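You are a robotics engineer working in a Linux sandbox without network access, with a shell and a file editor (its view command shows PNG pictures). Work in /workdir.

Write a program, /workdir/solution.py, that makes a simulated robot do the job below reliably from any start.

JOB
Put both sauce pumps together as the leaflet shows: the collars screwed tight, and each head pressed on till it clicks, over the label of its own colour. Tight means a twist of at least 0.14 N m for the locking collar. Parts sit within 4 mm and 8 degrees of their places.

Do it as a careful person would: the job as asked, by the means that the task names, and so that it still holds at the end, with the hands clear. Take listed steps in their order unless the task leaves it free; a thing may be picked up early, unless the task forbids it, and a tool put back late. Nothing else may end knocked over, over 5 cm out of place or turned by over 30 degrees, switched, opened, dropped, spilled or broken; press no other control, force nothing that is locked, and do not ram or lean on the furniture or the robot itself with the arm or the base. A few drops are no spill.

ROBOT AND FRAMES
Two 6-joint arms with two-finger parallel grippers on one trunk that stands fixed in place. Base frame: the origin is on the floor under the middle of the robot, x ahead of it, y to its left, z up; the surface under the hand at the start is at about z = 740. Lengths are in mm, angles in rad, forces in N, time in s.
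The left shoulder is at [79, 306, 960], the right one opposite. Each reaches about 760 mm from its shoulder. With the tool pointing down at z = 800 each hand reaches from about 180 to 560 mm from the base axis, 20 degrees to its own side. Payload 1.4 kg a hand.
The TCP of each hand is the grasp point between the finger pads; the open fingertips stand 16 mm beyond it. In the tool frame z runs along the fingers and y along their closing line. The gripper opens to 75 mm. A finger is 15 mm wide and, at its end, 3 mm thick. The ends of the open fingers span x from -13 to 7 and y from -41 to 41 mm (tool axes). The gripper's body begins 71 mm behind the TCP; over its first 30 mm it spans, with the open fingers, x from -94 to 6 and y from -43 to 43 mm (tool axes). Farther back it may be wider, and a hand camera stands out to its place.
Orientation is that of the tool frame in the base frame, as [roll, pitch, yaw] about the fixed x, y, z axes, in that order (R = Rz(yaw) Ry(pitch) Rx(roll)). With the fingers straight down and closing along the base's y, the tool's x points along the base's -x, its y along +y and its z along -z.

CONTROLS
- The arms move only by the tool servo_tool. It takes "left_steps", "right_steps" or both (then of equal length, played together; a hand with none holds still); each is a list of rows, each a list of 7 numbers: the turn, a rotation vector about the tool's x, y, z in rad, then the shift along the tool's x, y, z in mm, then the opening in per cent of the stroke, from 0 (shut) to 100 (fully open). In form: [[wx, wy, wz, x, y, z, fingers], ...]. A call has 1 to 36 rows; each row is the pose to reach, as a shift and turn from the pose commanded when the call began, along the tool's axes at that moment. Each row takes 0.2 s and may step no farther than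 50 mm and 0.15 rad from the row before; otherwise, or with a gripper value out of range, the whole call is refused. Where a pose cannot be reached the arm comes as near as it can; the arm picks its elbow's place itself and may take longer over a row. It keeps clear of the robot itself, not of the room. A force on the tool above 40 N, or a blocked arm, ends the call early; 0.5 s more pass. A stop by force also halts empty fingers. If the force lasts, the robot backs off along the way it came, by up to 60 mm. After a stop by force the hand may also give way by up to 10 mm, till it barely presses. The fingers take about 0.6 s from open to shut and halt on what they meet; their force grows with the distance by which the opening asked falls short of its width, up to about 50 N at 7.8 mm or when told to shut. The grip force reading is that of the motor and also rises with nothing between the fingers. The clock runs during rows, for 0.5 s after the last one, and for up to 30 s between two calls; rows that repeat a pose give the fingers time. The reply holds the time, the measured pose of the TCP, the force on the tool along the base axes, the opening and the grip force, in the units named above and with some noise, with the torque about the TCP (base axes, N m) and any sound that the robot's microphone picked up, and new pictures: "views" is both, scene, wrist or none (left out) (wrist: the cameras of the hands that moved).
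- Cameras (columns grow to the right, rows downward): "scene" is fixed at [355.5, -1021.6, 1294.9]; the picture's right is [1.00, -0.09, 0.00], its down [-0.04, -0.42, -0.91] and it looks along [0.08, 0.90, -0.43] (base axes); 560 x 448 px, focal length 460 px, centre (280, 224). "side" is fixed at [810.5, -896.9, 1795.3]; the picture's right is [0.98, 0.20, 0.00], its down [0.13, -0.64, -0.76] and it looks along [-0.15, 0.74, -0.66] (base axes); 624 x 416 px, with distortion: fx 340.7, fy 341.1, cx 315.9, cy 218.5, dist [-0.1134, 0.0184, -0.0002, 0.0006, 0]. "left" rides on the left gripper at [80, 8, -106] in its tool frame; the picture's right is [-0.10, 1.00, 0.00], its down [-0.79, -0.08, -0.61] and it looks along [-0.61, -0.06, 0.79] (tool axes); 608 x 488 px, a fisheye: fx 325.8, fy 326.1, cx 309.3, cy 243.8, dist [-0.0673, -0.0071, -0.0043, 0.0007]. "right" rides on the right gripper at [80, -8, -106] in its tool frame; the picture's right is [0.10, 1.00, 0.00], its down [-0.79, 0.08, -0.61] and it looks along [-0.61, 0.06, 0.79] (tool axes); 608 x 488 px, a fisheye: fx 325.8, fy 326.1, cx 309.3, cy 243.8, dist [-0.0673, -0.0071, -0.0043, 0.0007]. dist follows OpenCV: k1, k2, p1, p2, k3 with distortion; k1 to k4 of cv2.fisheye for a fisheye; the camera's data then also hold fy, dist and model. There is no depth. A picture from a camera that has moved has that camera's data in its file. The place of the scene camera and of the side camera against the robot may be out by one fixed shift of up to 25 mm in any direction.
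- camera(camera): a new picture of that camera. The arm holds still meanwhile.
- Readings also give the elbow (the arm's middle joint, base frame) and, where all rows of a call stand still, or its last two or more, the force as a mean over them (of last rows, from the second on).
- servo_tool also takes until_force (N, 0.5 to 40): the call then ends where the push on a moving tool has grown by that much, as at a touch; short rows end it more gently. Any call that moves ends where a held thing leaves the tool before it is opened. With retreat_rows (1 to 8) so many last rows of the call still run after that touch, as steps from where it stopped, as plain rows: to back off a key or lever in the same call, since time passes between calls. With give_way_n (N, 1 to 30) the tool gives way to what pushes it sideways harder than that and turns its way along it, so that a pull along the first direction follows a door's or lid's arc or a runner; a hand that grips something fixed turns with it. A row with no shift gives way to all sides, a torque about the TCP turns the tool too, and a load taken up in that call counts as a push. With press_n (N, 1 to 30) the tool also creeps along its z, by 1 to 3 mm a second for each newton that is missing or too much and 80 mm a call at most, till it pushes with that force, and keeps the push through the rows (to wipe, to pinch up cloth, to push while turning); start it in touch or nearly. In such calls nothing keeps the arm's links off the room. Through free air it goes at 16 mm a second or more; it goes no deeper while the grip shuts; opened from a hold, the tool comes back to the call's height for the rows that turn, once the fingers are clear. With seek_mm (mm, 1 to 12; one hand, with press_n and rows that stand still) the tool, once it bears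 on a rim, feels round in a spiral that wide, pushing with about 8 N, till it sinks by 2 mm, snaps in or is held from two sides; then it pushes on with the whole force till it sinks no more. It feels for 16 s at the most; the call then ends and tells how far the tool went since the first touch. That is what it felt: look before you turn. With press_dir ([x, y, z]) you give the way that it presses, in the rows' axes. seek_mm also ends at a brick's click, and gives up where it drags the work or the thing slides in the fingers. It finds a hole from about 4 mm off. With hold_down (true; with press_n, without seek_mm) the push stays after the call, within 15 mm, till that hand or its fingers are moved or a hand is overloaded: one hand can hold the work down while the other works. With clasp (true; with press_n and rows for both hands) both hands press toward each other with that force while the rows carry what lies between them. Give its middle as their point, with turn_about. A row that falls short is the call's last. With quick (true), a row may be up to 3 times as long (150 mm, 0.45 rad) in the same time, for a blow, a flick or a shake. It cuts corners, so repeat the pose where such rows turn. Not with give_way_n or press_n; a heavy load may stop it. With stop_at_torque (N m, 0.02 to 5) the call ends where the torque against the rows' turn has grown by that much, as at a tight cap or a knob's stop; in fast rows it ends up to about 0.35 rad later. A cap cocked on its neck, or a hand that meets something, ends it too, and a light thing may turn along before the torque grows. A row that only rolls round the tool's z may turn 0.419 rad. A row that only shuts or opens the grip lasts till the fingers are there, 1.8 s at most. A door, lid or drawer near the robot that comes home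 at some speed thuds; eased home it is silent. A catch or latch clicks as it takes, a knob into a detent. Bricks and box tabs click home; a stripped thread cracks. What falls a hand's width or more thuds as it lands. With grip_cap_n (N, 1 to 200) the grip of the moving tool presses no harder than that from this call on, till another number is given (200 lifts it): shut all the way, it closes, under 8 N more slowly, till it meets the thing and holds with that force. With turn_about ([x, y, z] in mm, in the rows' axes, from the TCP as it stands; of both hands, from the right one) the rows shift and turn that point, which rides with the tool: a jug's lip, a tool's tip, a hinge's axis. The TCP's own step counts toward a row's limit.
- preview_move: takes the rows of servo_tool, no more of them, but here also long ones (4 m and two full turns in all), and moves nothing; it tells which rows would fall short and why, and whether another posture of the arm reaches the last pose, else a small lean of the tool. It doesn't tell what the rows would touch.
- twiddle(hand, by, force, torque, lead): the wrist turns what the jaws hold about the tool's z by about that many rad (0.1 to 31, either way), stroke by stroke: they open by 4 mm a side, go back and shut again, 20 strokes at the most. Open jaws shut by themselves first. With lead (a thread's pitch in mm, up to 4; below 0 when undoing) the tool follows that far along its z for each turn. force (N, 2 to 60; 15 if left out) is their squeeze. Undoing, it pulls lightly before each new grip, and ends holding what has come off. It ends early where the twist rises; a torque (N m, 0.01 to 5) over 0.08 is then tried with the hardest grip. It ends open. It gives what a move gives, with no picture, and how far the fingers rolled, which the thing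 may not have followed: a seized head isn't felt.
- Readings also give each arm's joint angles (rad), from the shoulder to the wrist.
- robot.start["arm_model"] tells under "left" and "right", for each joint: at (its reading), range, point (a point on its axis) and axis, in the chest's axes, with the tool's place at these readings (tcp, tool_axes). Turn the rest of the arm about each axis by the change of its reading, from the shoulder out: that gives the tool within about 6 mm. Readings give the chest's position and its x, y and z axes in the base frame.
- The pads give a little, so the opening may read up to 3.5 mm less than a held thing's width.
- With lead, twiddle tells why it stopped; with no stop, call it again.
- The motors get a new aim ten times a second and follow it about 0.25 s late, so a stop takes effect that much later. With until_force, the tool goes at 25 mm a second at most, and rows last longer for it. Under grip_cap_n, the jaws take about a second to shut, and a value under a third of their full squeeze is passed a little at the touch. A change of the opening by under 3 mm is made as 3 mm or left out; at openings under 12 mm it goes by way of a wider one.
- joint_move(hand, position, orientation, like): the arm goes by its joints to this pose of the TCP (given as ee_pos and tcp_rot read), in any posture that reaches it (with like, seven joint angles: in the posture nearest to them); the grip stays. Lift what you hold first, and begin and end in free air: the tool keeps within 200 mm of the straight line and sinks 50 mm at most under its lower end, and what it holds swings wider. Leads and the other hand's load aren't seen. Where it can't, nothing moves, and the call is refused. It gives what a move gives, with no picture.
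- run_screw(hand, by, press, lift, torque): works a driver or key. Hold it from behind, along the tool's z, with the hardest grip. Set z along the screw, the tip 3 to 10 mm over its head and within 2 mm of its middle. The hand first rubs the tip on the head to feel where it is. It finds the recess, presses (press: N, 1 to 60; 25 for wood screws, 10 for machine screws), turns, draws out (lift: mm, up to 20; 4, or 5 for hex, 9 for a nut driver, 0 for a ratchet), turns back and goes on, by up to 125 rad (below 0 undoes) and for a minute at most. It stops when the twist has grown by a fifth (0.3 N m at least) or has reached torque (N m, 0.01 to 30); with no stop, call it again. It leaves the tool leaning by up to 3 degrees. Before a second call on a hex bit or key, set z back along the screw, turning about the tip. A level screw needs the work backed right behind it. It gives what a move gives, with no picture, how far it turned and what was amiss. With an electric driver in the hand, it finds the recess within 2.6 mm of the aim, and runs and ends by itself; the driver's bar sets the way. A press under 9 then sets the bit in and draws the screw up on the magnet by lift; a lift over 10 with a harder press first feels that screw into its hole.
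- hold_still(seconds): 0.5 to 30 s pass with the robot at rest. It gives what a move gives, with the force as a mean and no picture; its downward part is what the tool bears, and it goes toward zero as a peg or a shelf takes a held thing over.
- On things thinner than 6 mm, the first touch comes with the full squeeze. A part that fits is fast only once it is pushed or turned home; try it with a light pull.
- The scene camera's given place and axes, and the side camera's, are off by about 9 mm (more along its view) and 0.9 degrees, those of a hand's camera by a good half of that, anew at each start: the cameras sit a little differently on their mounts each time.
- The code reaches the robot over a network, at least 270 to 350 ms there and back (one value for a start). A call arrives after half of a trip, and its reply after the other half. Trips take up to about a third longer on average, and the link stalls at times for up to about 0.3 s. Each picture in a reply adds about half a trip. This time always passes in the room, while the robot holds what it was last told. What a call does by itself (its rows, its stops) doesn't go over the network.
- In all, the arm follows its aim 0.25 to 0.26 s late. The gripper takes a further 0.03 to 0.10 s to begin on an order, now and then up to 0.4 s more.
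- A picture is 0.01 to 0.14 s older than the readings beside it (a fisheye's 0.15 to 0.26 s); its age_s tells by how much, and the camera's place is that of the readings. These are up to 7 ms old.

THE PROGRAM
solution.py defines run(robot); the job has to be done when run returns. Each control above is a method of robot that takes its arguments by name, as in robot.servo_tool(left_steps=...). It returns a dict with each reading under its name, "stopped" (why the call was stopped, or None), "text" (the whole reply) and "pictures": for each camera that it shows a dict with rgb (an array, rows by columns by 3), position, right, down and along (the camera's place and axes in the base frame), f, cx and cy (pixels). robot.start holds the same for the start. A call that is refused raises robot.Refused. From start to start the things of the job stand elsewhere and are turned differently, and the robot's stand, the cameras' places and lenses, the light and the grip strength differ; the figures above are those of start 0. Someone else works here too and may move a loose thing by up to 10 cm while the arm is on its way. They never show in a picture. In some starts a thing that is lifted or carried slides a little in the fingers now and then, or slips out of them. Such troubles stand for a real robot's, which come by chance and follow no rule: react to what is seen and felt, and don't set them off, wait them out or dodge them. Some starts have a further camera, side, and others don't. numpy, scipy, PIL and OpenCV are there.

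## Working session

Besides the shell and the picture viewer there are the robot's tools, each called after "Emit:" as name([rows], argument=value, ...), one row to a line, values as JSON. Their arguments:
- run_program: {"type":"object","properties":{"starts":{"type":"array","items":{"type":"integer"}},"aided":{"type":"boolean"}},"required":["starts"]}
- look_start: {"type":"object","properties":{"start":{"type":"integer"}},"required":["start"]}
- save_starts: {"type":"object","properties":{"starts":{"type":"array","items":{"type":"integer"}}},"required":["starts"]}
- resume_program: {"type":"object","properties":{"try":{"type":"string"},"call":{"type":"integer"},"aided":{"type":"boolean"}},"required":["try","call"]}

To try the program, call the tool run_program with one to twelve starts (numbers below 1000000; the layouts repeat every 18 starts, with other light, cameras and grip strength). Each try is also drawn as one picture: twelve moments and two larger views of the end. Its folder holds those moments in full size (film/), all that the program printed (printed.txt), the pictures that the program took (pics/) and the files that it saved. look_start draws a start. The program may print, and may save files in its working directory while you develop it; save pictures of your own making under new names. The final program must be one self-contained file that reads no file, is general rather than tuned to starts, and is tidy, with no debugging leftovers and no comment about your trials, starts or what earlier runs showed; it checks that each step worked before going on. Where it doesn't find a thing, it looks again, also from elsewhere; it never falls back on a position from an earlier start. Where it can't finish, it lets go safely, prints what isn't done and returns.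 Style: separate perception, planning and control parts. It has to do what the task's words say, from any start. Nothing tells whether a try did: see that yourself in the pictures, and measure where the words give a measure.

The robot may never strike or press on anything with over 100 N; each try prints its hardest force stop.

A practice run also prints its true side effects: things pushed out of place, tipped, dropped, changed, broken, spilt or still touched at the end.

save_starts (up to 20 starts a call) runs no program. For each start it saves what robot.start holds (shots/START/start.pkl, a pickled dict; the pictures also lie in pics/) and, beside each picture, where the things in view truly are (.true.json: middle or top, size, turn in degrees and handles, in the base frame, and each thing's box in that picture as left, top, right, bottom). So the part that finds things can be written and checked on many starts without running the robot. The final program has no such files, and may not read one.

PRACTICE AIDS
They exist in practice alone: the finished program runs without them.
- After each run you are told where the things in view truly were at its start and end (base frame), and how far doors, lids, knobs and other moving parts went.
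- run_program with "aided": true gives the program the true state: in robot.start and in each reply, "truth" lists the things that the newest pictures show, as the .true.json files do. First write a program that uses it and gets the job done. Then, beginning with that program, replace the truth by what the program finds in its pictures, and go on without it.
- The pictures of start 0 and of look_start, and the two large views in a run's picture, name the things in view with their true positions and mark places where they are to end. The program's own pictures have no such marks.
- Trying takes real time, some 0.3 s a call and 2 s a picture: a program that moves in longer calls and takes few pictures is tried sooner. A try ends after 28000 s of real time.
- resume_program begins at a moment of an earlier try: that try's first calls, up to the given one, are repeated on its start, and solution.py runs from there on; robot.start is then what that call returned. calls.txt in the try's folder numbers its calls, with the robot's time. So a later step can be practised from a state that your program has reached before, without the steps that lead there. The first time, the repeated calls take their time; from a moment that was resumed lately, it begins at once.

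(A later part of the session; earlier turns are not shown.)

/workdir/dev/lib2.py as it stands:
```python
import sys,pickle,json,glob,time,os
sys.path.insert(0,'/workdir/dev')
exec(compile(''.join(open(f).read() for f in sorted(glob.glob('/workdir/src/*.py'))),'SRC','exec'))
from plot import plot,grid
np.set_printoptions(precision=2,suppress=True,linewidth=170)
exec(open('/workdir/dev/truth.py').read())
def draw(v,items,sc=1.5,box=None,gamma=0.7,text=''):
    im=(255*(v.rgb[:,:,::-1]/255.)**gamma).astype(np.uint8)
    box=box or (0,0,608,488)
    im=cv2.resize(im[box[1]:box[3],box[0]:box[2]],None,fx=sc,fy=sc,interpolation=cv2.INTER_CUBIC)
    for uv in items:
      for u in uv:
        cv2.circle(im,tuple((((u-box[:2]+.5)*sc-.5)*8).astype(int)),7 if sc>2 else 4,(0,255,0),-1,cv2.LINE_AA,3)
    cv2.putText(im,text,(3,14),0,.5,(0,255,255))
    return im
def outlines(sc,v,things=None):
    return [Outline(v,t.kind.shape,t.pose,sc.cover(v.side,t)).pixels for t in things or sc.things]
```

```bash
cd /workdir; cat src/d_view.py src/f_finder.py
```

```text
# ======================================================================
# Perception: pictures and the edges in them
# ======================================================================

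BRIGHTNESS = np.array([1, 1, 1, 0]) / 3
# By cue: the mix of log colours and texture that rises on the way out of the thing, and the slope of a clear edge.
CUE_MIX = np.array([BRIGHTNESS, BRIGHTNESS, (-0.9, 1.15, -0.25, 0), (0.15, -0.95, 0.8, 0), (-0.5, -0.5, 1, 0),
                    BRIGHTNESS, (0, 0, 0, -1), -BRIGHTNESS, -BRIGHTNESS], np.float32)
CUE_SLOPE = np.array([0.04, 0.05, 0.06, 0.06, 0.025, 0.04, 0.012, 0.04, 0.04])
UNSIGNED = (ANY, SEAM)
PROFILE_STEP = 0.5
WAYS = np.array([np.cos(np.arange(16) * np.pi / 8), np.sin(np.arange(16) * np.pi / 8)], np.float32)


class View:
    """A picture of a hand camera, with the readings that go with it."""

    def __init__(self, picture, side, stances):
        self.side, self.stances = side, stances
        self.rgb = np.asarray(picture["rgb"])
        self.focal = np.array([picture["f"], picture.get("fy", picture["f"])])
        self.centre = np.array([picture["cx"], picture["cy"]])
        self.distortion = np.asarray(picture["dist"], float)
        colours = np.log(self.rgb.astype(np.float32) + 25)
        grey = colours.mean(-1)
        detail = cv2.GaussianBlur(grey, (0, 0), 0.7) - cv2.GaussianBlur(grey, (0, 0), 2.5)
        self.channels = np.dstack([colours, cv2.GaussianBlur(np.minimum(np.abs(detail), 0.15), (0, 0), 2.0)])
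        self.camera = pose(picture["position"], np.array([picture[k] for k in ("right", "down", "along")]).T)
        self.cover = Bulk()

    def _stretch(self, angle):
        square = angle * angle
        k = self.distortion
        return 1 + square * (k[0] + square * (k[1] + square * (k[2] + square * k[3])))

    def project(self, points):
        local = (np.asarray(points, float) - self.camera[:3, 3]) @ self.camera[:3, :3]
        off = np.hypot(local[..., 0], local[..., 1]) + 1e-9
        angle = np.minimum(np.arctan2(off, local[..., 2]), 1.4)
        return self.centre + self.focal * local[..., :2] * (angle * self._stretch(angle) / off)[..., None]

    def rays(self, pixels):
        flat = (np.asarray(pixels, float) - self.centre) / self.focal
        off = np.linalg.norm(flat, axis=-1) + 1e-9
        angle = off
        for _ in range(8):
            angle = np.minimum(off / self._stretch(angle), 1.4)
        local = np.concatenate([flat * (np.sin(angle) / off)[..., None], np.cos(angle)[..., None]], -1)
        return local @ self.camera[:3, :3].T

    def on_level(self, pixels, z):
        """Where the pixels' rays meet the level plane at z."""
        rays = self.rays(pixels)
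        return self.camera[:3, 3] + rays * ((z - self.camera[2, 3]) / np.minimum(rays[..., 2:], -0.02))

    def in_frame(self, pixels, border=4):
        size = np.array(self.rgb.shape[1::-1])
        inside = ((pixels > border) & (pixels < size - 1 - border)).all(-1)
        return inside & (np.linalg.norm((pixels - self.centre) / self.focal, axis=-1) < 0.93)

    def pixel_rates(self, points):
        """How each point's pixel moves with the point: n x 2 x 3."""
        return np.stack([self.project(points + d / 2) - self.project(points - d / 2) for d in np.eye(3)], -1)

    def sample(self, image, pixels):
        grid = pixels.astype(np.float32)
        return cv2.remap(image, grid[..., 0], grid[..., 1], cv2.INTER_LINEAR, borderMode=cv2.BORDER_REPLICATE)

    def edge_profiles(self, pixels, normals, cues, reach):
        """The edge strength (1: clear) along each normal, from -reach to reach pixels."""
        pad = 6
        count = int(np.ceil(reach / PROFILE_STEP))
        steps = np.arange(-count - pad, count + pad + 1) * PROFILE_STEP
        line = pixels[:, None] + normals[:, None] * steps[:, None]
        along = (normals[:, ::-1] * (1, -1))[:, None]
        values = sum(self.sample(self.channels, line + along * k) for k in (-1.2, 0, 1.2)) / 3
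        if (cues == WIRE).any():
            strip = np.array([self.sample(self.channels, line + along * k) for k in np.arange(-8, 8.1, 1.6)]) @ BRIGHTNESS
            values[..., 3] = np.minimum(np.abs(np.diff(strip, 2, axis=0)), 0.2).mean(0)
        slope = ndimage.gaussian_filter1d(values, 1.4, axis=1, order=1) / PROFILE_STEP
        bend = ndimage.gaussian_filter1d(values[..., :3], 2.0, axis=1, order=2, truncate=6) / PROFILE_STEP ** 2
        signed = np.maximum(np.einsum("nkc,nc->nk", slope, CUE_MIX[cues]), 0)
        unsigned = np.sqrt((slope[..., :3] ** 2 + 2.5 * (cues == SEAM)[:, None, None] * bend ** 2).mean(-1))
        strength = np.where(np.isin(cues, UNSIGNED)[:, None], unsigned, signed) / CUE_SLOPE[cues][:, None]
        return steps[pad:-pad], strength[:, pad:-pad]

    def nearest_edges(self, pixels, normals, cues, reach):
        """How far out the best edge within reach lies from each pixel, and how clear it is (0 to 1)."""
        steps, strength = self.edge_profiles(pixels, normals, cues, reach + 0.5)
        inner = strength[:, 1:-1]
        peaks = (inner >= strength[:, :-2]) & (inner > strength[:, 2:])
        merit = peaks * np.sqrt(inner) * np.exp(-0.5 * (steps[1:-1] / (0.6 * reach)) ** 2)
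        best = merit.argmax(1) + 1
        before, peak, after = (strength[np.arange(len(best)), best + k] for k in (-1, 0, 1))
        offsets = steps[best] + PROFILE_STEP * np.clip(0.5 * (before - after) / (before - 2 * peak + after - 1e-9), -1, 1)
        return offsets, (merit.max(1) > 0) * peak ** 2 / (peak ** 2 + 0.5)


def oriented_edges(channels, cue):
    """Edge strength (0 to 1) for each of sixteen ways of the normal."""
    level = cv2.GaussianBlur(channels @ CUE_MIX[cue], (0, 0), 0.7)
    slope = np.dstack([cv2.Sobel(level, cv2.CV_32F, *order) / 8 for order in ((1, 0), (0, 1))])
    size = np.linalg.norm(slope, axis=-1, keepdims=True) + np.float32(1e-6)
    agreement = ((slope / size).reshape(-1, 2) @ WAYS).reshape(*level.shape, 16)
    if cue in UNSIGNED:
        agreement = np.abs(agreement)
    return np.maximum(5 * agreement - 4, 0) * (size ** 2 / (size ** 2 + np.float32(0.6 * CUE_SLOPE[cue]) ** 2))


def spread_out(maps, halve=False):
    maps = cv2.dilate(maps, np.ones((3, 3), np.uint8))
    return np.ascontiguousarray(maps[::2, ::2]) if halve else cv2.GaussianBlur(maps, (0, 0), 0.9)


def way_of(normals):
    return np.rint(np.arctan2(normals[:, 1], normals[:, 0]) * 8 / np.pi).astype(int) % 16


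class Outline:
    """The edge points of a shape that a view should show, and how they move with the shape's twist."""

    def __init__(self, view, shape, place, cover):
        eye = view.camera[:3, 3]
        rows = shape.seen_from(apply(inverse(place), eye))
        points = apply(place, rows[:, :3])
        shown = np.flatnonzero(view.in_frame(view.project(points)))
        shown = shown[~shape.bulk(place).hides(eye, points[shown], -0.4)]
        shown = shown[~cover.hides(eye, points[shown], 1.2)]
        self.view, self.rows, self.cues = view, rows[shown], rows[shown, 9].astype(int)
        self.share = rows[shown, 10].sum() / rows[:, 10].sum()
        self.move_to(place)

    def move_to(self, place):
        levers, tangents, outs = (self.rows[:, k:k + 3] @ place[:3, :3].T for k in (0, 3, 6))
        self.pixels = self.view.project(levers + place[:3, 3])
        rates = self.view.pixel_rates(levers + place[:3, 3])
        tangents, outs = (np.einsum("nij,nj->ni", rates, v) for v in (tangents, outs))
        normals = unit(tangents[:, ::-1] * (1, -1))
        self.normals = normals * np.where((normals * outs).sum(1) < 0, -1, 1)[:, None]
        self.weights = np.minimum(1, np.linalg.norm(tangents, axis=1) * self.rows[:, 10] / 5)
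        self.rates = np.concatenate([rates, np.cross(levers[:, None], rates)], -1)
        self.normal_rates = np.einsum("ni,nij->nj", self.normals, self.rates)

    def doubt(self, covariance):
        """How many pixels the edges may be off."""
        return np.sqrt(np.percentile(((self.normal_rates @ covariance) * self.normal_rates).sum(1), 80))

    def search(self, covariance):
        """The twist that lays the outline best on the picture's edges, by a swarm of guesses from coarse to fine."""
        chance = np.random.default_rng(0)
        doubt = self.doubt(covariance)
        top_level = int(np.clip(np.log2(doubt / 1.5), 0, 3))
        some = chance.permutation(len(self.pixels))[:260]
        root = np.linalg.cholesky(covariance + np.eye(6) * 1e-10)
        rates, ways, cues = self.rates[some] @ root, way_of(self.normals[some]), self.cues[some]
        weights = self.weights[some] * np.where(cues == ANY, 1, 1.5)
        low = np.maximum(self.pixels.min(0) - 3.5 * doubt - 6, 0).astype(int)
        high = (self.pixels.max(0) + 3.5 * doubt + 6).astype(int)
        crop = self.view.channels[low[1]:high[1], low[0]:high[0]]
        pyramids = {cue: [oriented_edges(crop, cue)] for cue in set(cues)}
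        for pyramid, _ in itertools.product(pyramids.values(), range(top_level)):
            pyramid.append(spread_out(pyramid[-1], halve=True))
        count = 300 * (1 + top_level)
        guesses = chance.normal(size=(count * (2 + top_level), 6)) * 1.2
        guesses[0] = 0
        firmness = np.einsum("nij,nik->jk", rates, rates) / len(rates)
        for level in range(top_level, -1, -1):
            maps = {cue: spread_out(pyramid[level]) for cue, pyramid in pyramids.items()}
            for narrow in (1.6, 1.0, 0.6):
                moved = (guesses @ rates.reshape(-1, 6).T).reshape(len(guesses), -1, 2) + self.pixels[some] - low
                cells = np.rint(moved / 2 ** level).astype(np.int32)
                scores = -(0.002 + 0.3 / self.weights.sum()) * (guesses ** 2).sum(1)
                for cue, strengths in maps.items():
                    of_cue = cues == cue
                    across = cells[:, of_cue, 0].clip(0, strengths.shape[1] - 1)
                    down = cells[:, of_cue, 1].clip(0, strengths.shape[0] - 1)
                    scores += strengths[down, across, ways[of_cue]] @ weights[of_cue] / weights.sum()
                best = guesses[np.argsort(-scores)[:20]]
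                scatter = np.linalg.cholesky(np.linalg.inv(6 * firmness / (narrow * 2 ** level) ** 2 + 5 * np.eye(6)))
                guesses = np.vstack([best, best[chance.integers(0, 20, count)] + chance.normal(size=(count, 6)) @ scatter.T])
        return root @ best[0]


# The twist that fits best, what the picture tells of it (as information matrix and vector),
# the share of the expected edges that were found, and how much edge was expected.
Fit = namedtuple("Fit", "twist information evidence quality extent")
NO_FIT = Fit(np.zeros(6), np.zeros((6, 6)), np.zeros(6), 0.0, 0.0)
PIXEL_NOISE = 0.6
EDGE_BIAS = 0.3


def fit_shape(view, shape, place, covariance, cover):
    """Fits a shape that is expected at a place, within the covariance of its twist."""
    outline = Outline(view, shape, place, cover)
    twist = np.zeros(6)
    for least in (1.3, 8.0):
        if outline.weights.sum() > 6 and outline.doubt(covariance) > least:
            twist = twist + outline.search(covariance / (1 if least < 2 else 16))
            outline = Outline(view, shape, nudged(place, twist), cover)
    if outline.weights.sum() <= 6:
        return NO_FIT
    prior = block_diag(np.linalg.inv(covariance + np.diag([1e-4] * 3 + [1e-8] * 3)), EDGE_BIAS ** -2)
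    for reach in (3.0, 2.2, 1.8):
        offsets, clearness = view.nearest_edges(outline.pixels, outline.normals, outline.cues, reach)
        rates = np.c_[outline.normal_rates, np.where(outline.cues == WIRE, 3, 1)]
        misses = offsets
        offsets = offsets + rates[:, :6] @ twist
        for _ in range(3):
            weights = outline.weights * clearness / (1 + (misses / (0.33 * reach * rates[:, 6] ** 0.5)) ** 2)
            weighted = rates.T * weights / PIXEL_NOISE ** 2
            information, evidence = weighted @ rates, weighted @ offsets
            solution = np.linalg.solve(information + prior, evidence)
            misses = offsets - rates @ solution
        twist = solution[:6]
        outline.move_to(nudged(place, twist))
    of_bias = information[:6, 6] / (information[6, 6] + prior[6, 6])
    found = outline.weights @ (clearness * (np.abs(misses) < rates[:, 6] ** 0.5)) / outline.weights.sum()
    return Fit(twist, information[:6, :6] - np.outer(of_bias, information[6, :6]), evidence[:6] - of_bias * evidence[6],
               found, outline.weights.sum())


# ======================================================================
# Perception: finding things whose place is not known
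# ======================================================================

WORK_AREA = np.array([(150.0, -720.0), (760.0, 800.0)])
STANDING = np.eye(4)


def lying(kind, height, slope=0.0, roll=0.0):
    """How a part rests on its side, with the middle of its foot so high and its axis rising by a slope."""
    return pose((-kind.height / 2, 0, height), rotation(EY * (np.pi / 2 - slope)) @ rotation(EZ * roll))


def upside_down(kind):
    return pose(EZ * kind.height, rotation(EY * np.pi))


TOPPLED = {JAR: [lying(JAR, 29), lying(JAR, 43, 0, np.pi / 2)], LID: [upside_down(LID)], BARREL: [lying(BARREL, 13, 0.062)],
           SPRING: [lying(SPRING, 8.8)], PISTON: [lying(PISTON, 11.1, -0.066)], COLLAR: [lying(COLLAR, 18.9)]}


def worth_of_sight(sight):
    """How much a camera tells of a point, from the vector to it: more from near and from above."""
    distance = np.linalg.norm(sight, axis=-1)
    return np.clip(sight[..., 2] / distance * 5 - 2.3, 0, 1) * np.minimum(1, 300 / distance) ** 2


def sight_of(views, points):
    """How well some views together show each point."""
    return sum((view.in_frame(view.project(points), 40) * ~view.cover.hides(view.camera[:3, 3], points, 10)
                * worth_of_sight(view.camera[:3, 3] - points) for view in views), np.zeros(len(points)))


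class FloorPlan:
    """Views laid onto level planes, where a thing's level edges show in their true size and place."""

    def __init__(self, views, area=WORK_AREA, cell=1.5):
        self.views, self.cell, self.low = views, cell, area[0]
        self.size = np.ceil((area[1] - area[0]) / cell / 8).astype(int) * 8
        self.clear = [self._clear_pixels(view) for view in views]

    @staticmethod
    def _clear_pixels(view):
        """Where the picture shows more than the robot's own gripper."""
        rows, columns = view.rgb.shape[:2]
        pixels = np.dstack(np.meshgrid(np.arange(2, columns, 4), np.arange(2, rows, 4))).astype(float)
        eye = view.camera[:3, 3]
        hidden = view.cover.hides(eye, eye + 260 * view.rays(pixels.reshape(-1, 2)), 4).reshape(pixels.shape[:2])
        return cv2.resize((view.in_frame(pixels) & ~hidden).astype(np.float32), (columns, rows))

    def place_of(self, rows, columns):
        return self.low + self.cell * np.stack([columns, rows], -1)

    def layers(self, z):
        """For each view: the window of the plan that it shows at that height, its pixels there, and their weight."""
        columns, rows = np.meshgrid(*(np.arange(3.5, size, 8) for size in self.size))
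        points = np.dstack([self.place_of(rows, columns), np.full(rows.shape, z)])
        for view, clear in zip(self.views, self.clear):
            pixels = view.project(points)
            weight = view.in_frame(pixels) * worth_of_sight(view.camera[:3, 3] - points)
            if weight.any():
                coarse = ndimage.find_objects((weight > 0).astype(int))[0]
                pixels, weight = (cv2.resize(a[coarse].astype(np.float32), None, fx=8, fy=8) for a in (pixels, weight))
                window = tuple(slice(8 * part.start, 8 * part.stop) for part in coarse)
                yield view, window, pixels, cv2.erode(weight * view.sample(clear, pixels), np.ones((7, 7)))

    def edges(self, z, cue):
        total = np.zeros((*self.size[::-1], 16), np.float32)
        weights = np.full(self.size[::-1], 0.25, np.float32)
        for view, window, pixels, weight in self.layers(z):
            total[window] += spread_out(oriented_edges(view.sample(view.channels, pixels), cue)) * weight[..., None]
            weights[window] += weight
        return np.ascontiguousarray(total.transpose(2, 0, 1)) / weights

    def likely_places(self, kind, rest, count):
        """The poses at which a thing that rests in this way matches the plan best."""
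        points, outs, cues = level_edges(kind.shape, rest)
        levels = np.round(points[:, 2] / 4) * 4 + TABLE + TRAY_FLOOR / 2
        folds = kind.folds if rest[2, 2] ** 2 > 0.99 else 1
        step = 2.5 * self.cell / np.linalg.norm(points[:, :2], axis=1).max()
        yaws = np.arange(0, 2 * np.pi / folds, max(step, 0.05)) if folds else np.zeros(1)
        scores = np.zeros((len(yaws), *self.size[::-1]), np.float32)
        pad = int(np.linalg.norm(points[:, :2], axis=1).max() / self.cell) + 2
        for level, cue in set(zip(levels, cues)):
            alike = (levels == level) & (cues == cue)
            if alike.sum() > 2:
                maps = np.pad(self.edges(level, cue), ((0, 0), (pad, pad), (pad, pad)))
                for score, yaw in zip(scores, yaws):
                    turn = rotation(EZ * yaw).T
                    cells = np.rint((points[alike] @ turn)[:, :2] / self.cell).astype(int) + pad
                    for (column, row), way in zip(cells, way_of(outs[alike] @ turn)):
                        score += maps[way, row:row + self.size[1], column:column + self.size[0]]
        best = scores.max(0)
        rows, columns = np.nonzero((best == ndimage.maximum_filter(best, int(16 / self.cell))) & (best > 0))
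        order = np.argsort(-best[rows, columns])[:count]
        return [upright(*self.place_of(row, column), TABLE + TRAY_FLOOR / 2, yaws[scores[:, row, column].argmax()]) @ rest
                for row, column in zip(rows[order], columns[order])]

    def cloth(self):
        """The heap of dull red cloth on the table, as slabs where all views show its colour."""
        pieces = []
        for z in TABLE + np.arange(12.5, 165, 25):
            votes, weights = (np.zeros(self.size[::-1], np.float32) for _ in range(2))
            for view, window, pixels, weight in self.layers(z):
                red, green, blue, _ = np.moveaxis(view.sample(view.channels, pixels), -1, 0)
                votes[window] += weight * ((red - green > 0.2) & (green - blue < 0.2))
                weights[window] += weight
            filled = cv2.morphologyEx((votes > 0.8 * weights + 0.05).astype(np.uint8), cv2.MORPH_CLOSE, np.ones((3, 3)))
            filled = cv2.morphologyEx(filled, cv2.MORPH_OPEN, np.ones((int(42 / self.cell) | 1,) * 2))
            filled = cv2.erode(filled, np.ones((int(10 / self.cell) | 1,) * 2))
            tile = int(70 / self.cell)
            for row, column in itertools.product(*(range(0, size, tile) for size in filled.shape)):
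                cells = np.argwhere(filled[row:row + tile, column:column + tile])
                if len(cells) > 4 * tile:
                    corners = self.place_of(*(cv2.convexHull(cells.astype(np.int32))[:, 0] + (row, column)).T)
                    pieces.append((Solid([(*c, z + dz) for c in corners for dz in (-12.5, 12.5)], 12.0), np.eye(4)))
        return Bulk(pieces)


def level_edges(shape, rest, count=90):
    """Points, ways out and cues of the level edges that a resting thing shows from above."""
    found = []
    for k in range(8):
        eye = apply(inverse(rest), 400 * EZ + 200 * rotation(EZ * (k + 0.5) * np.pi / 4)[0])
        rows = shape.seen_from(eye)
        rows = rows[~shape.bulk(np.eye(4)).hides(eye, rows[:, :3], -0.4)]
        points, tangents, outs = apply(rest, rows[:, :3]), rows[:, 3:6] @ rest[:3, :3].T, rows[:, 6:9] @ rest[:3, :3].T
        across = np.cross(tangents, EZ)
        across *= np.where((across * outs).sum(1) < 0, -1, 1)[:, None]
        found.append(np.c_[points, across, rows[:, 9]][np.abs(tangents[:, 2]) < 0.25])
    found = np.vstack(found)
    found = found[np.random.default_rng(0).permutation(len(found))[:count]]
    return found[:, :3], found[:, 3:6], found[:, 6].astype(int)


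def weigh(views, kind, place, cover):
    """Fits a likely place in the nearest views together; gives the pose and how well it fits."""
    middle = apply(place, EZ * kind.height / 2)
    views = [view for view in views if view.in_frame(view.project(middle), 25)
             and not (view.cover + cover).hides(view.camera[:3, 3], middle[None], 0)[0]]
    views = sorted(views, key=lambda view: np.linalg.norm(view.camera[:3, 3] - middle))[:4]
    for covariance in (spread(2.5, 2.5, 0.01, 0.06), spread(0.6, 0.6, 0.003, 0.01), spread(0.3, 0.3, 0.002, 0.005)):
        fits = [fit_shape(view, kind.shape, place, covariance, view.cover + cover) for view in views] + [NO_FIT]
        information = sum(fit.information for fit in fits) + np.linalg.inv(covariance)
        place = nudged(place, np.linalg.solve(information, sum(fit.evidence for fit in fits)))
    return place, sum(fit.quality * fit.extent for fit in fits) / (sum(fit.extent for fit in fits) + 8)


def sight_stand(scene, views):
    """Finds the stand in one of these views of one arm whose errors are not yet known, and learns from it."""
    best, best_merit = None, 0
    for view in views:
        scene.aim(view)
        for place in FloorPlan([view], cell=4.0).likely_places(STAND, STANDING, 2):
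            sight = unit(place[:3, 3] - view.camera[:3, 3])
            covariance = spread(5, 5, 0.05, 0.05) + block_diag(18 ** 2 * np.outer(sight, sight), np.zeros((3, 3)))
            fit = fit_shape(view, STAND.shape, place, covariance, view.cover)
            merit = (fit.quality - 0.45) * fit.extent
            if merit > best_merit:
                best, best_merit = (view, nudged(place, fit.twist)), merit
    if best is None:
        return None
    view, place = best
    stand = next((thing for thing in scene.things if thing.kind is STAND), None)
    stand = stand or scene.add(STAND, upright(*place[:2, 3], TABLE, yaw_of(place)), spread(50, 0.05, 0.0003, 0.3))
    scene.seen_at(view, stand, place)
    return stand


def trays_of(scene):
    return [thing for thing in scene.things if thing.kind in TRAYS.values()]


def floor_at(scene, point):
    """The height of the tray's floor or the table there."""
    in_tray = any((np.abs(apply(inverse(tray.pose), point)[:2]) < TRAY_HALF).all() for tray in trays_of(scene))
    return TABLE + TRAY_FLOOR * in_tray


def cup_places(scene, kind):
    if kind.name not in CUPS:
        return []
    x, y, _ = CUPS[kind.name]
    return [tray.pose @ pose((x if tray.kind is TRAYS["left"] else -x, y, TRAY_FLOOR)) for tray in trays_of(scene)]


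def resting(scene, place, rest=STANDING):
    """The pose nearest to a place in which a thing rests on the floor in that way."""
    foot = place @ inverse(rest)
    return upright(*foot[:2, 3], floor_at(scene, foot[:3, 3]), yaw_of(foot)) @ rest


def find_trays(scene, views, stand):
    for side, kind in TRAYS.items():
        if any(tray.kind is kind for tray in trays_of(scene)):
            continue
        own = [view for view in views if view.side == side]
        area = WORK_AREA.copy()
        area[SIDES.index(side), 1] = stand.pose[1, 3]
        places = [upright(*place[:2, 3], TABLE, yaw_of(place) + flip) for flip in (0, np.pi)
                  for place in FloorPlan(own, area, 4.0).likely_places(kind, STANDING, 2)]
        place, quality = max((weigh(own, kind, place, stand.bulk()) for place in places), key=lambda found: found[1])
        if quality > GOOD_FIT:
            scene.add(kind, upright(*place[:2, 3], TABLE, yaw_of(place)), spread(4, 0.05, 0.0003, 0.02))


def find_places(scene, plan, kind, count, rests, hunches):
    """Places for things of a kind with how well they fit, the best first, apart from the things that are known."""
    cover = scene.bulk()
    taken = [(thing.kind, thing.pose) for thing in scene.things if not (thing.lost or thing in trays_of(scene))]

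    def vacant(place):
        return all(np.linalg.norm((place - other)[:2, 3]) > 15 and kind.shape.bulk(place).gap(sort.shape.bulk(other), 0) > -3
                   for sort, other in taken)

    guesses = [(resting(scene, place, rest), rest) for rest in rests for place in plan.likely_places(kind, rest, 3 * count + 3)]
    guesses += [(place, STANDING) for place in cup_places(scene, kind)]
    weighed = [(*weigh(plan.views, kind, place, cover), rest) for place, rest in guesses if vacant(place)]
    found = [weigh(plan.views, kind, place, cover) for place in hunches]
    for place, quality, rest in sorted(weighed, key=lambda entry: -entry[1]):
        if vacant(place):
            found.append((resting(scene, place, rest), quality))
            taken.append((kind, place))
    return sorted(found, key=lambda entry: -entry[1])


def learn_layout(scene, views):
    """Finds the stand and the trays in the first views of both arms, and with them the arms' errors."""
    stand = None
    for side in SIDES:
        own = [view for view in views if view.side == side]
        for view in own[:2]:
            scene.study_fingers(view)
        stand = sight_stand(scene, own) or stand
        for view in own:
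            scene.study(view, scene.things)
    if stand:
        find_trays(scene, views, stand)
        review(scene, views)
    return stand


def review(scene, views):
    """Goes over all views once more, so that each one's camera is placed by all that is known by now."""
    present = scene.stances()
    for view in views:
        scene.study(view, scene.things)
    scene.doubt_again()
    for side in SIDES:
        for view in [view for view in views if view.side == side][:2]:
            scene.study_fingers(view)
    for view in views:
        scene.study(view, scene.things)
    scene.take_stances(present)
```

```bash
cd /workdir; cat dev/ed.py dev/x_harness.py dev/lg.sh; cat dev/t34.py; ls; ls runs 2>/dev/null | tail -8
```

```text
def sub(f,a,b,n=1):
    s=open(f).read();assert a in s,(f,a);open(f,'w').write(s.replace(a,b,n))
def between(f,a,b,new):
    s=open(f).read();i=s.index(a);k=s.index(b,i) if b else len(s);open(f,'w').write(s[:i]+new+s[k:])

# ---------------- dev harness ----------------
import pickle, io, os, time, traceback, glob, builtins
np.set_printoptions(precision=2,suppress=True,linewidth=200)
ALLK={k.name:k for k in (STAND,*TRAYS.values(),JAR,LID,BARREL,SPRING,PISTON,COLLAR,*HEADS.values())}
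class Proxy:
    def __init__(s,robot,n=0): s.robot=robot;s.n=n;s.start=robot.start;s.Refused=robot.Refused;s.last=None;s.truth=[]
    def __getattr__(s,name):
        f=getattr(s.robot,name)
        def g(**k):
            try: r=f(**k)
            except s.Refused as e:
                log('REFUSED',name,e);raise
            s.n+=1;s.last=r if 'time' in r else s.last
            extra=[l for l in r['text'].split('\n') if not l.startswith(('time','left_','right_','chest','camera','picture','head pan'))and l.strip() and 'joints allow' not in l]
            if name!='camera' and (r['stopped'] or extra): log('   !',name,r['stopped'],extra,r['left_grip_width'],r['right_grip_width'])
            if 'truth' in r and r.get('pictures'): s.truth=r['truth']['things'] if isinstance(r['truth'],dict) else r['truth']
            return r
        return g
T0=(time.time(),time.process_time());PX=[None];LOGF=[None];JOB=[None]
def log(*a):
    if LOGF[0] is None: LOGF[0]=open('log.txt','w')
    builtins.print('%4d'%(PX[0].n if PX[0] else 0),*[round(x,2) if isinstance(x,float) else x for x in a],file=LOGF[0],flush=True)
def print(*a):
    log('>>>',*a)
    if a[0]=='Snag:':
        tb=traceback.extract_tb(a[1].__traceback__);log('    at',' > '.join(f.name for f in tb if f.name not in('g','persist')))
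        log('    truth',all_truth());checkpoint(JOB[0],'snag')
    if a[0]!='Done:': builtins.print(PX[0].n,*a)
class Pk(pickle.Pickler):
    def persistent_id(s,o):
        if isinstance(o,Proxy): return ('robot',0)
        if isinstance(o,Kind): return ('kind',o.name)
        if isinstance(o,type) and globals().get(o.__name__) is o and o.__module__==Scene.__module__: return ('cls',o.__name__)
class Upk(pickle.Unpickler):
    def persistent_load(s,p): return PX[0] if p[0]=='robot' else ALLK[p[1]] if p[0]=='kind' else globals()[p[1]]
def checkpoint(job,tag):
    for a in job.scene.arms.values(): a.lens.channels=None;a.lens.rgb=np.zeros((*a.lens.rgb.shape[:2],0),np.uint8)
    with open(f'ck_{PX[0].n}.pkl','wb') as f: Pk(f).dump(job)
    log('CHECKPOINT',tag,'t',PX[0].last and PX[0].last.get('time'),'wall %.0f cpu %.0f'%(time.time()-T0[0],time.process_time()-T0[1]))
def restore(path):
    PX[0].n=int(path.split('_')[-1][:-4]);job=Upk(open(path,'rb')).load()
    for s in job.seats: s.fitting=FITTINGS[s.part.kind]
    return job
def wrapm(cls,name,after=None,before=None):
    f=getattr(cls,name)
    def g(self,*a,**k):
        if before: before(self,*a,**k)
        r=f(self,*a,**k)
        if after: after(self,r,*a,**k)
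        return r
    setattr(cls,name,g)
LOOKS=[]
def keep_look(scene,v,focus=()):
    LOOKS.append(dict(n=PX[0].n,side=v.side,camera=v.camera,lens=(v.focal,v.centre,v.distortion),things=[(t.kind.name,t.pose,t in focus,t.lost,t.holder and t.holder.side) for t in scene.things],
        tools={s:(a.tool,a.stance.opening) for s,a in scene.arms.items()},truth=PX[0].truth))
def after_look(self,r,hand,*focus):
    v,F=r
    log('  look',hand.side[0],' '.join('%s%s:%.2f/%d'%('*' if t in focus else '',t.kind.name.replace(' ','')[:7],f.quality,f.extent) for t,f in F.items() if t in focus or f.extent>20 and f.quality<.5 and 'tray' not in t.kind.name))
    keep_look(self.scene,v,focus)
wrapm(Eyes,'look',after_look)
def rel(seat):
    d=difference(seat.part.pose,seat.at(0));return 'off %s rot %s'%(d[:3].round(1),np.degrees(d[3:]).round(1))
def fmt(t): return '%s %s y%.0f t%.0f'%(t['name'].split()[-1][:3],np.array(t['centre']).round().astype(int),t.get('yaw',0),t.get('tilt',0))
def tru(part):
    c=[t for t in PX[0].truth if part.kind.name.split()[-1] in t['name'] and 'centre' in t]
    return fmt(min(c,key=lambda t:np.linalg.norm(t['centre']-part.middle))) if c else ''
def all_truth(): return ' '.join(fmt(t) for t in PX[0].truth if 'centre' in t)
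def fz(hand): return 'F %s M %s'%(hand.wrench[:3].round(1),hand.wrench[3:].round(2))
def at_mouth(s): return (difference(s.part.pose,s.seat.at(0))[:3]-s.hand.arc(s.part.pose[:3,3])[:3]*s.seat.height)[:2]
wrapm(Fitter,'measure',lambda s,r,*a,**k:log(' measured',rel(s.seat),'q %.2f'%r,'sd',np.sqrt(np.diag(s.scene.doubt_between(s.part,s.seat.support,s.part.pose[:3,3]))).round(2),'st %.1f'%np.degrees(tilt_of(s.seat.support.pose)),'|',tru(s.part),tru(s.seat.support)))
wrapm(Fitter,'take_aim',lambda s,r,*a,**k:log(' aimed',rel(s.seat),'at mouth',at_mouth(s)))
wrapm(Fitter,'call_watcher',lambda s,r:s.watcher or log('NO WATCHER'))
def cur(): return JOB[0].steps[0]
wrapm(Hand,'dip',lambda s,r,*a:log(' dipped',rel(cur().seat),'at mouth',at_mouth(cur()),fz(s)))
def after_slide(s,r,target,pace=.4,force=None,point=None):
    if force is not None and JOB[0].steps and isinstance(cur(),Fitter): log(' lowered',force,rel(cur().seat),fz(s))
wrapm(Hand,'slide',after_slide)
wrapm(Handler,'grip',lambda s,r,part,hold,t:log(' gripped',s.worker.arm.stance.opening,PX[0].last[s.worker.side+'_grasp_force'],'place',part.place[:3,3].round(1),fz(s.worker)))
wrapm(Handler,'take',before=lambda s,part,leg,*a:log('TAKE',part.kind.name,leg.arm.side,'at',part.pose[:3,3].round(),'tilt %.0f pitch %.0f cost %.1f h %.0f'%(np.degrees(tilt_of(part.pose)),-np.degrees(np.arcsin(leg.grip[2,0])),leg.cost,leg.hold.height)))
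wrapm(Handler,'set_down',before=lambda s,spot:log('SET DOWN',spot[:3,3].round()))
wrapm(Scene,'take_bearings',lambda s,f,v,t:log('   bearings %.2f/%d'%(f.quality,f.extent),(f.twist*[1,1,1,1e3,1e3,1e3]).round(1),'ASTRAY' if s.covariance[s.arms[v.side].slot,s.arms[v.side].slot][30,30]>1.5 else ''))
def log_loosen(s,t,c):
    if np.array_equal(c,t.slack()): log('   SHIFTED',t.kind.name)
    if np.array_equal(c,9*t.slack()): log('   SHIFTED FAR',t.kind.name)
wrapm(Scene,'loosen',before=log_loosen)
_find_places=find_places
def find_places(scene,plan,kind,count,rests,hunches):
    r=_find_places(scene,plan,kind,count,rests,hunches)
    log('  finds',kind.name,len(plan.views),'views',' '.join('%s/t%.0f:%.2f'%(p[:3,3].round().astype(int),np.degrees(tilt_of(p)),q) for p,q in r[:count+1]));return r
wrapm(Job,'persist',before=lambda s,a:checkpoint(s,s.steps[0].name if s.steps else 'start'))
def start_harness(robot,ck=None):
    PX[0]=Proxy(robot)
    JOB[0]=restore(ck) if ck else Job(PX[0])
    return JOB[0]
def end_harness():
    pickle.dump(LOOKS,open('looks.pkl','wb'))
TW=[]
wrapm(Screwer,'twist',lambda s,r:TW.append('%.2f'%r))
def after_turn(s,r): log(' stroke %.0f tight %s total %.0f idle %.2f z %.1f'%(np.degrees(r),s.tight,np.degrees(s.turned),np.median(s.idle_moments),s.seat.height),' '.join(TW),fz(s.hand));TW.clear()
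wrapm(Screwer,'turn',after_turn)
wrapm(Screwer,'check',before=lambda s:log('SCREWED',s.hand.side,'pitch %.0f sweep %.0f'%(np.degrees(s.stroke.pitch),np.degrees(s.stroke.sweep)),rel(s.seat),tru(s.collar)))
def run_dev(robot,ck=None,recover=False):
    job=start_harness(robot,ck)
    try:
        try:
            if not job.seats: job.prepare()
            if recover:
                try: job.recover()
                except Snag as snag: print('Snag:',snag)
            job.work()
        except Snag as snag: print('Giving up:',snag)
        except Exception: log(traceback.format_exc());checkpoint(job,'crash');builtins.print(traceback.format_exc()[-600:])
        job.finish()
    except Exception: log(traceback.format_exc())
    checkpoint(job,'end');end_harness()
#!/bin/bash
# lg.sh RUN_startN from to [width]
awk -v a=${2:-0} -v b=${3:-99999} '$1>=a && $1<=b' /workdir/runs/$1/log.txt | grep -v "^ *[0-9]* *File\|~~~\|head pan\|bearings.*\] $" | sed -E 's/ +/ /g;s/\[ /[/g;s/ sd \[[^]]*\]//;s/measured off/m/;s/aimed off/a/' | cut -c1-${4:-170}
# offline smoke test of the planners
exec(open('/workdir/dev/lib2.py').read())
for s in map(int,sys.argv[1:]):
    d=pickle.load(open(f'shots/{s}/start.pkl','rb'));sc=Scene(d)
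    for k,p in start_truth(s): sc.add(k,p,spread(1,.3,.003,.01))
    stand=sc.things[0];t0=time.time();o=[]
    for seat in plan_seats(sc,stand):
        part=seat.part
        try:
            leg,direct=plan_leg(sc,seat)
            o.append('%s%s%d:%.0f'%('' if direct else '*',leg.arm.side[0],round(np.degrees(np.arcsin(leg.grip[2,0])*-1)),leg.cost))
            p0=part.place;part.place=inverse(leg.grip);part.holder=leg.arm
            try: plan_parking(sc,part,leg.hold)
            except Snag: o[-1]+='!park'
            part.holder=None
        except Snag as e: o.append('NONE')
        part.place=seat.at(-seat.depth*.6)
        assert seat.has_entered()
        try: plan_push(sc,seat)
        except Snag: o[-1]+='!push'
        if part.kind is COLLAR: plan_stroke(sc,seat)
        seat.go_farther();part.place=seat.home;assert seat.holds();seat.bind(sc)
    print(s,' '.join(o),round(time.time()-t0))
dev
pics
runs
shots
solution.py
src
start0
v
032_start0
033_start0
034_start0
035_start0
036_start0
036_start1
036_start2
036_start3
```

```bash
cd /workdir; export OMP_NUM_THREADS=1 OPENBLAS_NUM_THREADS=1; python dev/st.py 036 2>&1 | grep -i "head\|jar\|lid" | cut -c1-260
```

```text
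q_jar [0.61 0.62 0.62 0.63 0.63 0.64] 27
jar lat max 2.8 z -43.8..-40.8 tilt max 0.6 q 0.59..0.78 yaw max 0.5
q_lid [0.12 0.68 0.69 0.7  0.7  0.71] 29
lid lat max 2.8 z -6.3..-4.7 tilt max 0.6 q 0.71..0.82 yaw max 1.0
head lat max 1.5 z -11.7..-10.6 tilt max 1.5 q 0.71..0.82 yaw max 1.3
q_redhead [0.77 0.78 0.8  0.82 0.83 0.83] 12
```

```bash
cd /workdir; export OMP_NUM_THREADS=1 OPENBLAS_NUM_THREADS=1; cat dev/st.py; for s in 1 2; do n=$(grep -n "CHECKPOINT fitting the yellow head" runs/036_start$s/log.txt | head -1 | cut -d: -f1); tail -n +$n runs/036_start$s/log.txt | grep "dipped\|lowered\|measured\|snap\|Done" | sed -E 's/ +/ /g;s/\[ /[/g;s/ sd \[[^]]*\]//' | cut -c1-140 | head -48; echo; done
```

```text
import sys,re,glob,collections,numpy as np
np.set_printoptions(precision=2,suppress=True,linewidth=200)
R=collections.defaultdict(list)
for d in sorted(glob.glob(f'/workdir/runs/{sys.argv[1]}_start*'),key=lambda d:int(d.split('start')[1])):
    L=open(d+'/log.txt').read().split('\n');dips=0;last=None;push=0;o=[];q=1;mode=0
    for l in L:
        if ' dipped' in l: dips+=1
        if ' lowered' in l: push=re.search(r'lowered \(\d+, (\d+)',l).group(1)
        if 'measured' in l or 'SCREWED' in l: last=l
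        if 'TAKE' in l: mode=1
        if 'gripped' in l: mode=0
        if ' look' in l and mode:
            for n,a,b in re.findall(r'\*(\w+):([\d.]+)/(\d+)',l):
                if int(b)>20: R['q_'+n].append(float(a))
        if 'Done: fitting' in l:
            k=re.search(r'fitting the (?:\w+ (?=head))?(\w+)',l).group(1);v=[float(x) for x in re.findall(r'-?\d+\.?\d*',last.split('off')[1].split('sd')[0])]
            R[k].append(v[:7]);o.append('%s%d/%s'%(k[:2],dips,push));dips=0
        if 'Done: screw' in l: R['screwed'].append([float(x) for x in re.findall(r'-?\d+\.?\d*',last.split('off')[1])][:6]+[0])
    print(d.split('_')[-1],' '.join(o))
for k,v in R.items():
    v=np.array(v)
    if k.startswith('q_'): print(k,np.sort(v)[:6],len(v))
    else: print(k,'lat max %.1f z %.1f..%.1f tilt max %.1f q %.2f..%.2f'%(np.hypot(v[:,0],v[:,1]).max(),v[:,2].min(),v[:,2].max(),np.hypot(v[:,3],v[:,4]).max(),v[:,6].min(),v[:,6].max()),'yaw max %.1f'%abs(v[:,5]).max())
 836 measured off [0.5 -2.3 8.6] rot [-0.9 0.5 -0.1] q 0.67 st 0.6 | hea [372 91 955] y-24 t2 pis [380 114 889] y-136 t0
 839 measured off [0.2 0.4 6.3] rot [0.3 -0.7 -0.3] q 0.68 st 0.6 | hea [371 93 952] y-24 t1 pis [380 114 889] y-136 t0
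 840 dipped off [-0.1 0.3 -0.9] rot [-0.3 -0.1 -0.4] at mouth [-0.08 0.35] F [-1.4 0.1 1.1] M [-0.05 0.03 -0.03]
 842 measured off [0.1 0.3 -1.3] rot [-0.3 -0.2 -0.5] q 0.69 st 0.5 | hea [371 93 945] y-24 t1 pis [380 114 889] y-136 t0
 846 measured off [0.1 -0.8 6.7] rot [0.4 -0.6 -0.1] q 0.67 st 0.5 | hea [371 92 953] y-24 t1 pis [380 114 889] y-136 t0
 848 dipped off [-0.1 -0.2 -1.6] rot [-0.2 0. -0. ] at mouth [-0.01 -0.12] F [-3.1 -2.8 1.4] M [0.01 0. -0.01]
 850 measured off [0.2 0.2 -1.6] rot [-0.2 0.1 0. ] q 0.70 st 0.6 | hea [371 93 945] y-24 t1 pis [380 113 889] y-136 t0
 851 lowered (0, 6) off [1.6 1.1 -2.6] rot [0.3 -0.6 -0. ] F [1.6 1.4 4.9] M [-0.01 0.01 -0.01]
 853 measured off [0.4 0.3 -2.7] rot [0.3 -0.5 -0. ] q 0.68 st 0.8 | hea [372 94 943] y-24 t1 pis [381 114 889] y-136 t1
 854 lowered (6, 10) off [-1.4 0.5 -8.3] rot [-0.2 0.1 0.1] F [-1.9 -2.1 10. ] M [0.05 -0.04 -0.03]
 856 measured off [0.2 0.3 -7.6] rot [-0.3 0.1 0.2] q 0.67 st 0.5 | hea [371 94 939] y-24 t1 pis [380 114 888] y-136 t0
 857 lowered (10, 10) off [2.2 0.6 -7.1] rot [0.5 -0.8 0.1] F [1.4 1.9 10.5] M [0. 0.01 0.02]
 859 measured off [0.2 0.3 -7.1] rot [0.7 -0.9 0. ] q 0.65 st 0.9 | hea [372 95 939] y-24 t1 pis [381 114 888] y-136 t1
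 860 lowered (10, 14) off [1.4 -0.5 -9.7] rot [-0.3 -0.1 -0.1] F [-2.3 -1.8 15. ] M [0.02 -0.03 0.01]
 862 measured off [0.4 0.3 -8.3] rot [-0.2 -0.1 -0.1] q 0.70 st 1.3 | hea [373 95 938] y-24 t1 pis [381 115 888] y-135 t1
 863 ! servo_tool None ['heard: snap'] 49.5 28.6
 863 lowered (14, 18) off [-0.9 -0.4 -12.2] rot [0. -0.2 -0.1] F [0.5 -0.1 14.8] M [0.02 -0.01 -0.02]
 865 measured off [0.3 -0.1 -12. ] rot [0.2 -0.4 -0.1] q 0.69 st 1.0 | hea [372 95 934] y-24 t0 pis [381 115 888] y-135 t1
 870 measured off [0.1 -0.5 -11. ] rot [0.9 -0.4 0.1] q 0.72 st 0.6 | hea [372 94 935] y-24 t1 pis [381 114 889] y-135 t0
 871 >>> Done: fitting the yellow head of the yellow pump
 888 measured off [-1.7 -5. 14. ] rot [0.1 0.4 0.4] q 0.81 st 0.7 | hea [467 44 960] y-24 t1 pis [477 69 889] y-43 t0
 891 measured off [-0.5 -0.9 7.5] rot [-0.5 -0.5 -0.1] q 0.80 st 0.7 | hea [467 49 953] y-24 t1 pis [476 69 889] y-43 t0
 895 dipped off [-0.6 0. -0.9] rot [0.2 0.1 -0.1] at mouth [-0.54 0. ] F [0.2 0.7 2.7] M [0. 0.04 0. ]
 897 measured off [-0.7 -0.4 -0.7] rot [0.3 0.2 -0. ] q 0.82 st 0.3 | hea [467 50 945] y-25 t0 pis [476 69 889] y-43 t0
 901 measured off [0.2 0.6 6.7] rot [-0.5 -1. -0.2] q 0.79 st 0.5 | hea [468 51 952] y-25 t2 pis [477 69 889] y-43 t0
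 903 dipped off [-1.2 0.8 -1.6] rot [0.2 0.2 0.1] at mouth [-1.16 0.7 ] F [-1.5 1. 2.3] M [0.03 0.03 0. ]
 905 measured off [-1. 0.9 -1.4] rot [0.5 0.3 0.3] q 0.81 st 0.3 | hea [467 51 944] y-24 t1 pis [477 70 889] y-43 t1
 909 measured off [0.2 -0.6 7.4] rot [-0.3 -0.8 -0.5] q 0.79 st 0.2 | hea [468 50 953] y-25 t2 pis [477 70 889] y-43 t1
 913 dipped off [-0.4 0.2 -1.4] rot [0. 0.4 0. ] at mouth [-0.31 0.17] F [-0.8 -0.1 2.6] M [0.03 0.02 0.02]
 915 measured off [-0.5 1. -1.6] rot [0.3 0.2 0.3] q 0.80 st 0.3 | hea [468 50 944] y-24 t1 pis [477 70 889] y-43 t1
 919 measured off [-0.1 -0.7 6.6] rot [-0.6 -0.8 -0.3] q 0.80 st 0.1 | hea [468 49 953] y-25 t2 pis [477 70 889] y-43 t1
 921 dipped off [-0.2 0.2 -0.9] rot [0. 0.2 0.2] at mouth [-0.11 0.17] F [-0.1 0.3 2.7] M [0.02 0.01 -0.03]
 923 measured off [0.1 1.2 -1.2] rot [0.3 0.2 0.3] q 0.80 st 0.3 | hea [468 50 945] y-24 t1 pis [477 70 889] y-43 t1
 927 measured off [0.1 -0.1 7.2] rot [-0.6 -0.8 -0.4] q 0.79 st 0.2 | hea [468 49 953] y-25 t2 pis [477 70 889] y-43 t1
 928 dipped off [-0.1 0.4 -2.3] rot [0. 0.2 -0.2] at mouth [0.05 0.35] F [-3.3 1.4 0.7] M [-0.01 0.01 0.01]
 930 measured off [-0.2 0.6 -1.8] rot [0. -0.1 -0.1] q 0.79 st 0.4 | hea [468 49 944] y-25 t1 pis [477 69 889] y-43 t0
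 931 lowered (0, 6) off [-0.7 0.2 -4.7] rot [0. 0.1 -0. ] F [1.6 -0.9 5.2] M [0.03 0. -0.01]
 933 measured off [-0.2 1.2 -4.8] rot [-0.1 0.1 0. ] q 0.80 st 0.8 | hea [468 49 941] y-25 t1 pis [477 69 889] y-42 t0
 934 lowered (6, 6) off [-0.4 0.6 -5.3] rot [-0.2 0. -0. ] F [0. -1.5 6.2] M [0.01 0.03 0.02]
 936 measured off [-0.1 1.3 -5.2] rot [-0. 0.1 0. ] q 0.80 st 0.9 | hea [468 49 941] y-25 t1 pis [477 69 889] y-42 t0
 937 lowered (6, 10) off [1. 1. -7.4] rot [-0.1 -0.2 -0. ] F [1.5 -1.1 13.9] M [0.01 0.05 -0.02]
 939 measured off [-0.1 0.9 -7.2] rot [-0.1 -0.2 0.1] q 0.80 st 1.1 | hea [469 48 939] y-25 t1 pis [477 69 888] y-42 t1
 940 ! servo_tool None ['heard: snap'] 28.9 41.7
 940 lowered (10, 14) off [-0.1 0.9 -12.7] rot [0. 0.1 0.1] F [-0.6 0.6 17. ] M [0.02 -0.01 -0.04]
 942 measured off [-0.2 1.4 -11.9] rot [-0. -0.1 0.1] q 0.80 st 1.2 | hea [469 48 934] y-25 t1 pis [477 68 888] y-42 t1
 947 measured off [-1.2 0.7 -10.6] rot [0.2 -0.7 0.2] q 0.82 st 0.6 | hea [467 49 935] y-25 t1 pis [476 69 889] y-42 t0
 948 >>> Done: fitting the red head of the red pump

 874 measured off [-1.1 0.9 17. ] rot [0.2 0.3 -0.4] q 0.72 st 0.6 | hea [458 86 963] y41 t0 pis [444 102 889] y-83 t0
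 878 measured off [-0.2 0.3 4.5] rot [-0.1 -0.4 -0.1] q 0.78 st 0.8 | hea [459 86 951] y42 t1 pis [444 102 889] y-83 t0
 880 dipped off [0.3 -1. -0.8] rot [0. -0.2 -0.3] at mouth [0.38 -1.05] F [-1. 0.4 2.2] M [0.01 0.08 -0.03]
 882 measured off [0.3 0.1 -1.2] rot [0.3 -0.4 -0.3] q 0.81 st 0.8 | hea [460 86 945] y41 t0 pis [445 103 889] y-83 t0
 886 measured off [-1. -0.4 5.7] rot [-0.2 -0.5 -0.1] q 0.79 st 0.9 | hea [459 86 953] y42 t1 pis [444 103 889] y-83 t0
 888 dipped off [-0. 0.5 -1.5] rot [-0.1 0.3 -0. ] at mouth [0.08 0.4 ] F [-2.9 0.6 2.3] M [0.04 0.02 0. ]
 890 measured off [-0.4 -0.5 -2. ] rot [-0. 0.4 -0.1] q 0.80 st 0.8 | hea [459 86 945] y42 t1 pis [445 103 889] y-83 t1
 891 lowered (0, 6) off [-1.3 -1.4 -5.1] rot [-0.3 -0.5 -0.3] F [1.9 -1.7 4.8] M [-0.01 0.03 -0.05]
 893 measured off [-0.8 0.2 -5.5] rot [-0.2 -0.4 -0.1] q 0.81 st 0.6 | hea [459 87 941] y42 t1 pis [444 103 889] y-83 t1
 894 lowered (6, 6) off [0.9 -0.9 -7.8] rot [-0.2 -0.2 -0.1] F [-2.5 0.5 6.7] M [-0.02 -0.03 0. ]
 896 measured off [0.5 -0.7 -6.9] rot [-0.2 -0.7 0.1] q 0.75 st 0.9 | hea [461 86 940] y42 t1 pis [445 102 888] y-83 t1
 897 lowered (6, 10) off [-0.3 0.3 -9.5] rot [-0. -0.3 0.2] F [-2. 0.9 11.6] M [-0.01 -0.05 0.05]
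 899 measured off [0.5 -0.5 -8.8] rot [-0.4 -0.6 -0.2] q 0.72 st 1.1 | hea [461 86 939] y42 t0 pis [445 102 888] y-83 t1
 900 lowered (10, 14) off [-0.8 -0.3 -10.3] rot [-0.1 0.2 -0.1] F [-1.7 0.6 14.3] M [-0.03 -0.11 -0.02]
 902 measured off [0.4 -0.7 -9.1] rot [-0.2 0.1 -0.5] q 0.76 st 1.1 | hea [461 86 938] y42 t0 pis [445 102 888] y-83 t1
 903 ! servo_tool None ['heard: snap'] 28.8 23.9
 903 lowered (14, 18) off [-3.1 -0.4 -15.5] rot [-0.2 0.3 -0. ] F [0.9 -0.3 18.5] M [-0.04 -0.02 -0.04]
 905 measured off [-0.8 -0.3 -15.4] rot [0. 1.1 0.2] q 0.77 st 0.3 | hea [460 87 934] y42 t0 pis [445 103 888] y-83 t0
 910 measured off [-0.2 -1.5 -11.7] rot [0.3 -0. 1.3] q 0.81 st 1.0 | hea [460 86 935] y42 t0 pis [445 102 889] y-83 t0
 911 >>> Done: fitting the yellow head of the yellow pump
 929 measured off [-3.2 2.2 12.9] rot [0.4 0.2 0.5] q 0.78 st 0.4 | hea [533 155 959] y41 t1 pis [522 169 889] y-126 t0
 932 measured off [0.4 -1.6 7.9] rot [-0.3 -1. -0.2] q 0.77 st 0.4 | hea [537 151 955] y41 t1 pis [522 169 889] y-126 t0
 938 dipped off [0. -0.4 -2.3] rot [0.1 0.3 0. ] at mouth [0.17 -0.44] F [-2.7 0.6 1. ] M [0.05 -0.02 0.01]
 940 measured off [-0.2 0. -2.2] rot [-0. 0.3 0.1] q 0.75 st 0.3 | hea [537 153 944] y41 t1 pis [522 169 889] y-126 t0
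 941 lowered (0, 6) off [-1.8 -0.2 -5.4] rot [0. 0.2 0.1] F [1.7 1.2 5. ] M [0.02 0.06 -0.01]
 943 measured off [-1.8 -0.7 -5.3] rot [0. 0.1 0.1] q 0.74 st 0.2 | hea [535 152 941] y41 t1 pis [521 169 889] y-126 t1
 944 lowered (6, 6) off [-0.3 0.7 -8.2] rot [0. 0.1 0.3] F [-0.6 0.2 8.3] M [0.03 0.05 0.07]
 946 measured off [0.2 -0.6 -6.6] rot [-0.1 -0.3 0.2] q 0.74 st 0.3 | hea [537 152 940] y41 t0 pis [522 169 888] y-126 t1
 947 lowered (6, 10) off [0.8 -0.9 -9.3] rot [-0.2 -0.4 -0.3] F [-1.1 0.3 13.6] M [0.05 0.09 0.04]
 949 measured off [0.4 -0.8 -8. ] rot [-0.4 -0.4 -0.2] q 0.75 st 0.5 | hea [537 152 938] y41 t0 pis [522 169 888] y-127 t1
 950 ! servo_tool None ['heard: snap'] 28.6 23.9
 950 lowered (10, 14) off [-1.1 -1.5 -13.5] rot [-0.2 0.2 -0.2] F [0.2 0.1 19. ] M [0.07 0.13 -0.04]
 952 measured off [-0.6 -1.4 -12.5] rot [-0.6 0.3 -0.3] q 0.73 st 0.5 | hea [537 152 934] y41 t0 pis [522 169 888] y-126 t0
 957 measured off [-0.3 -0.6 -11.1] rot [-0.4 0.1 -0.2] q 0.75 st 0.2 | hea [537 152 935] y41 t0 pis [522 169 889] y-127 t0
 958 >>> Done: fitting the red head of the red pump
```

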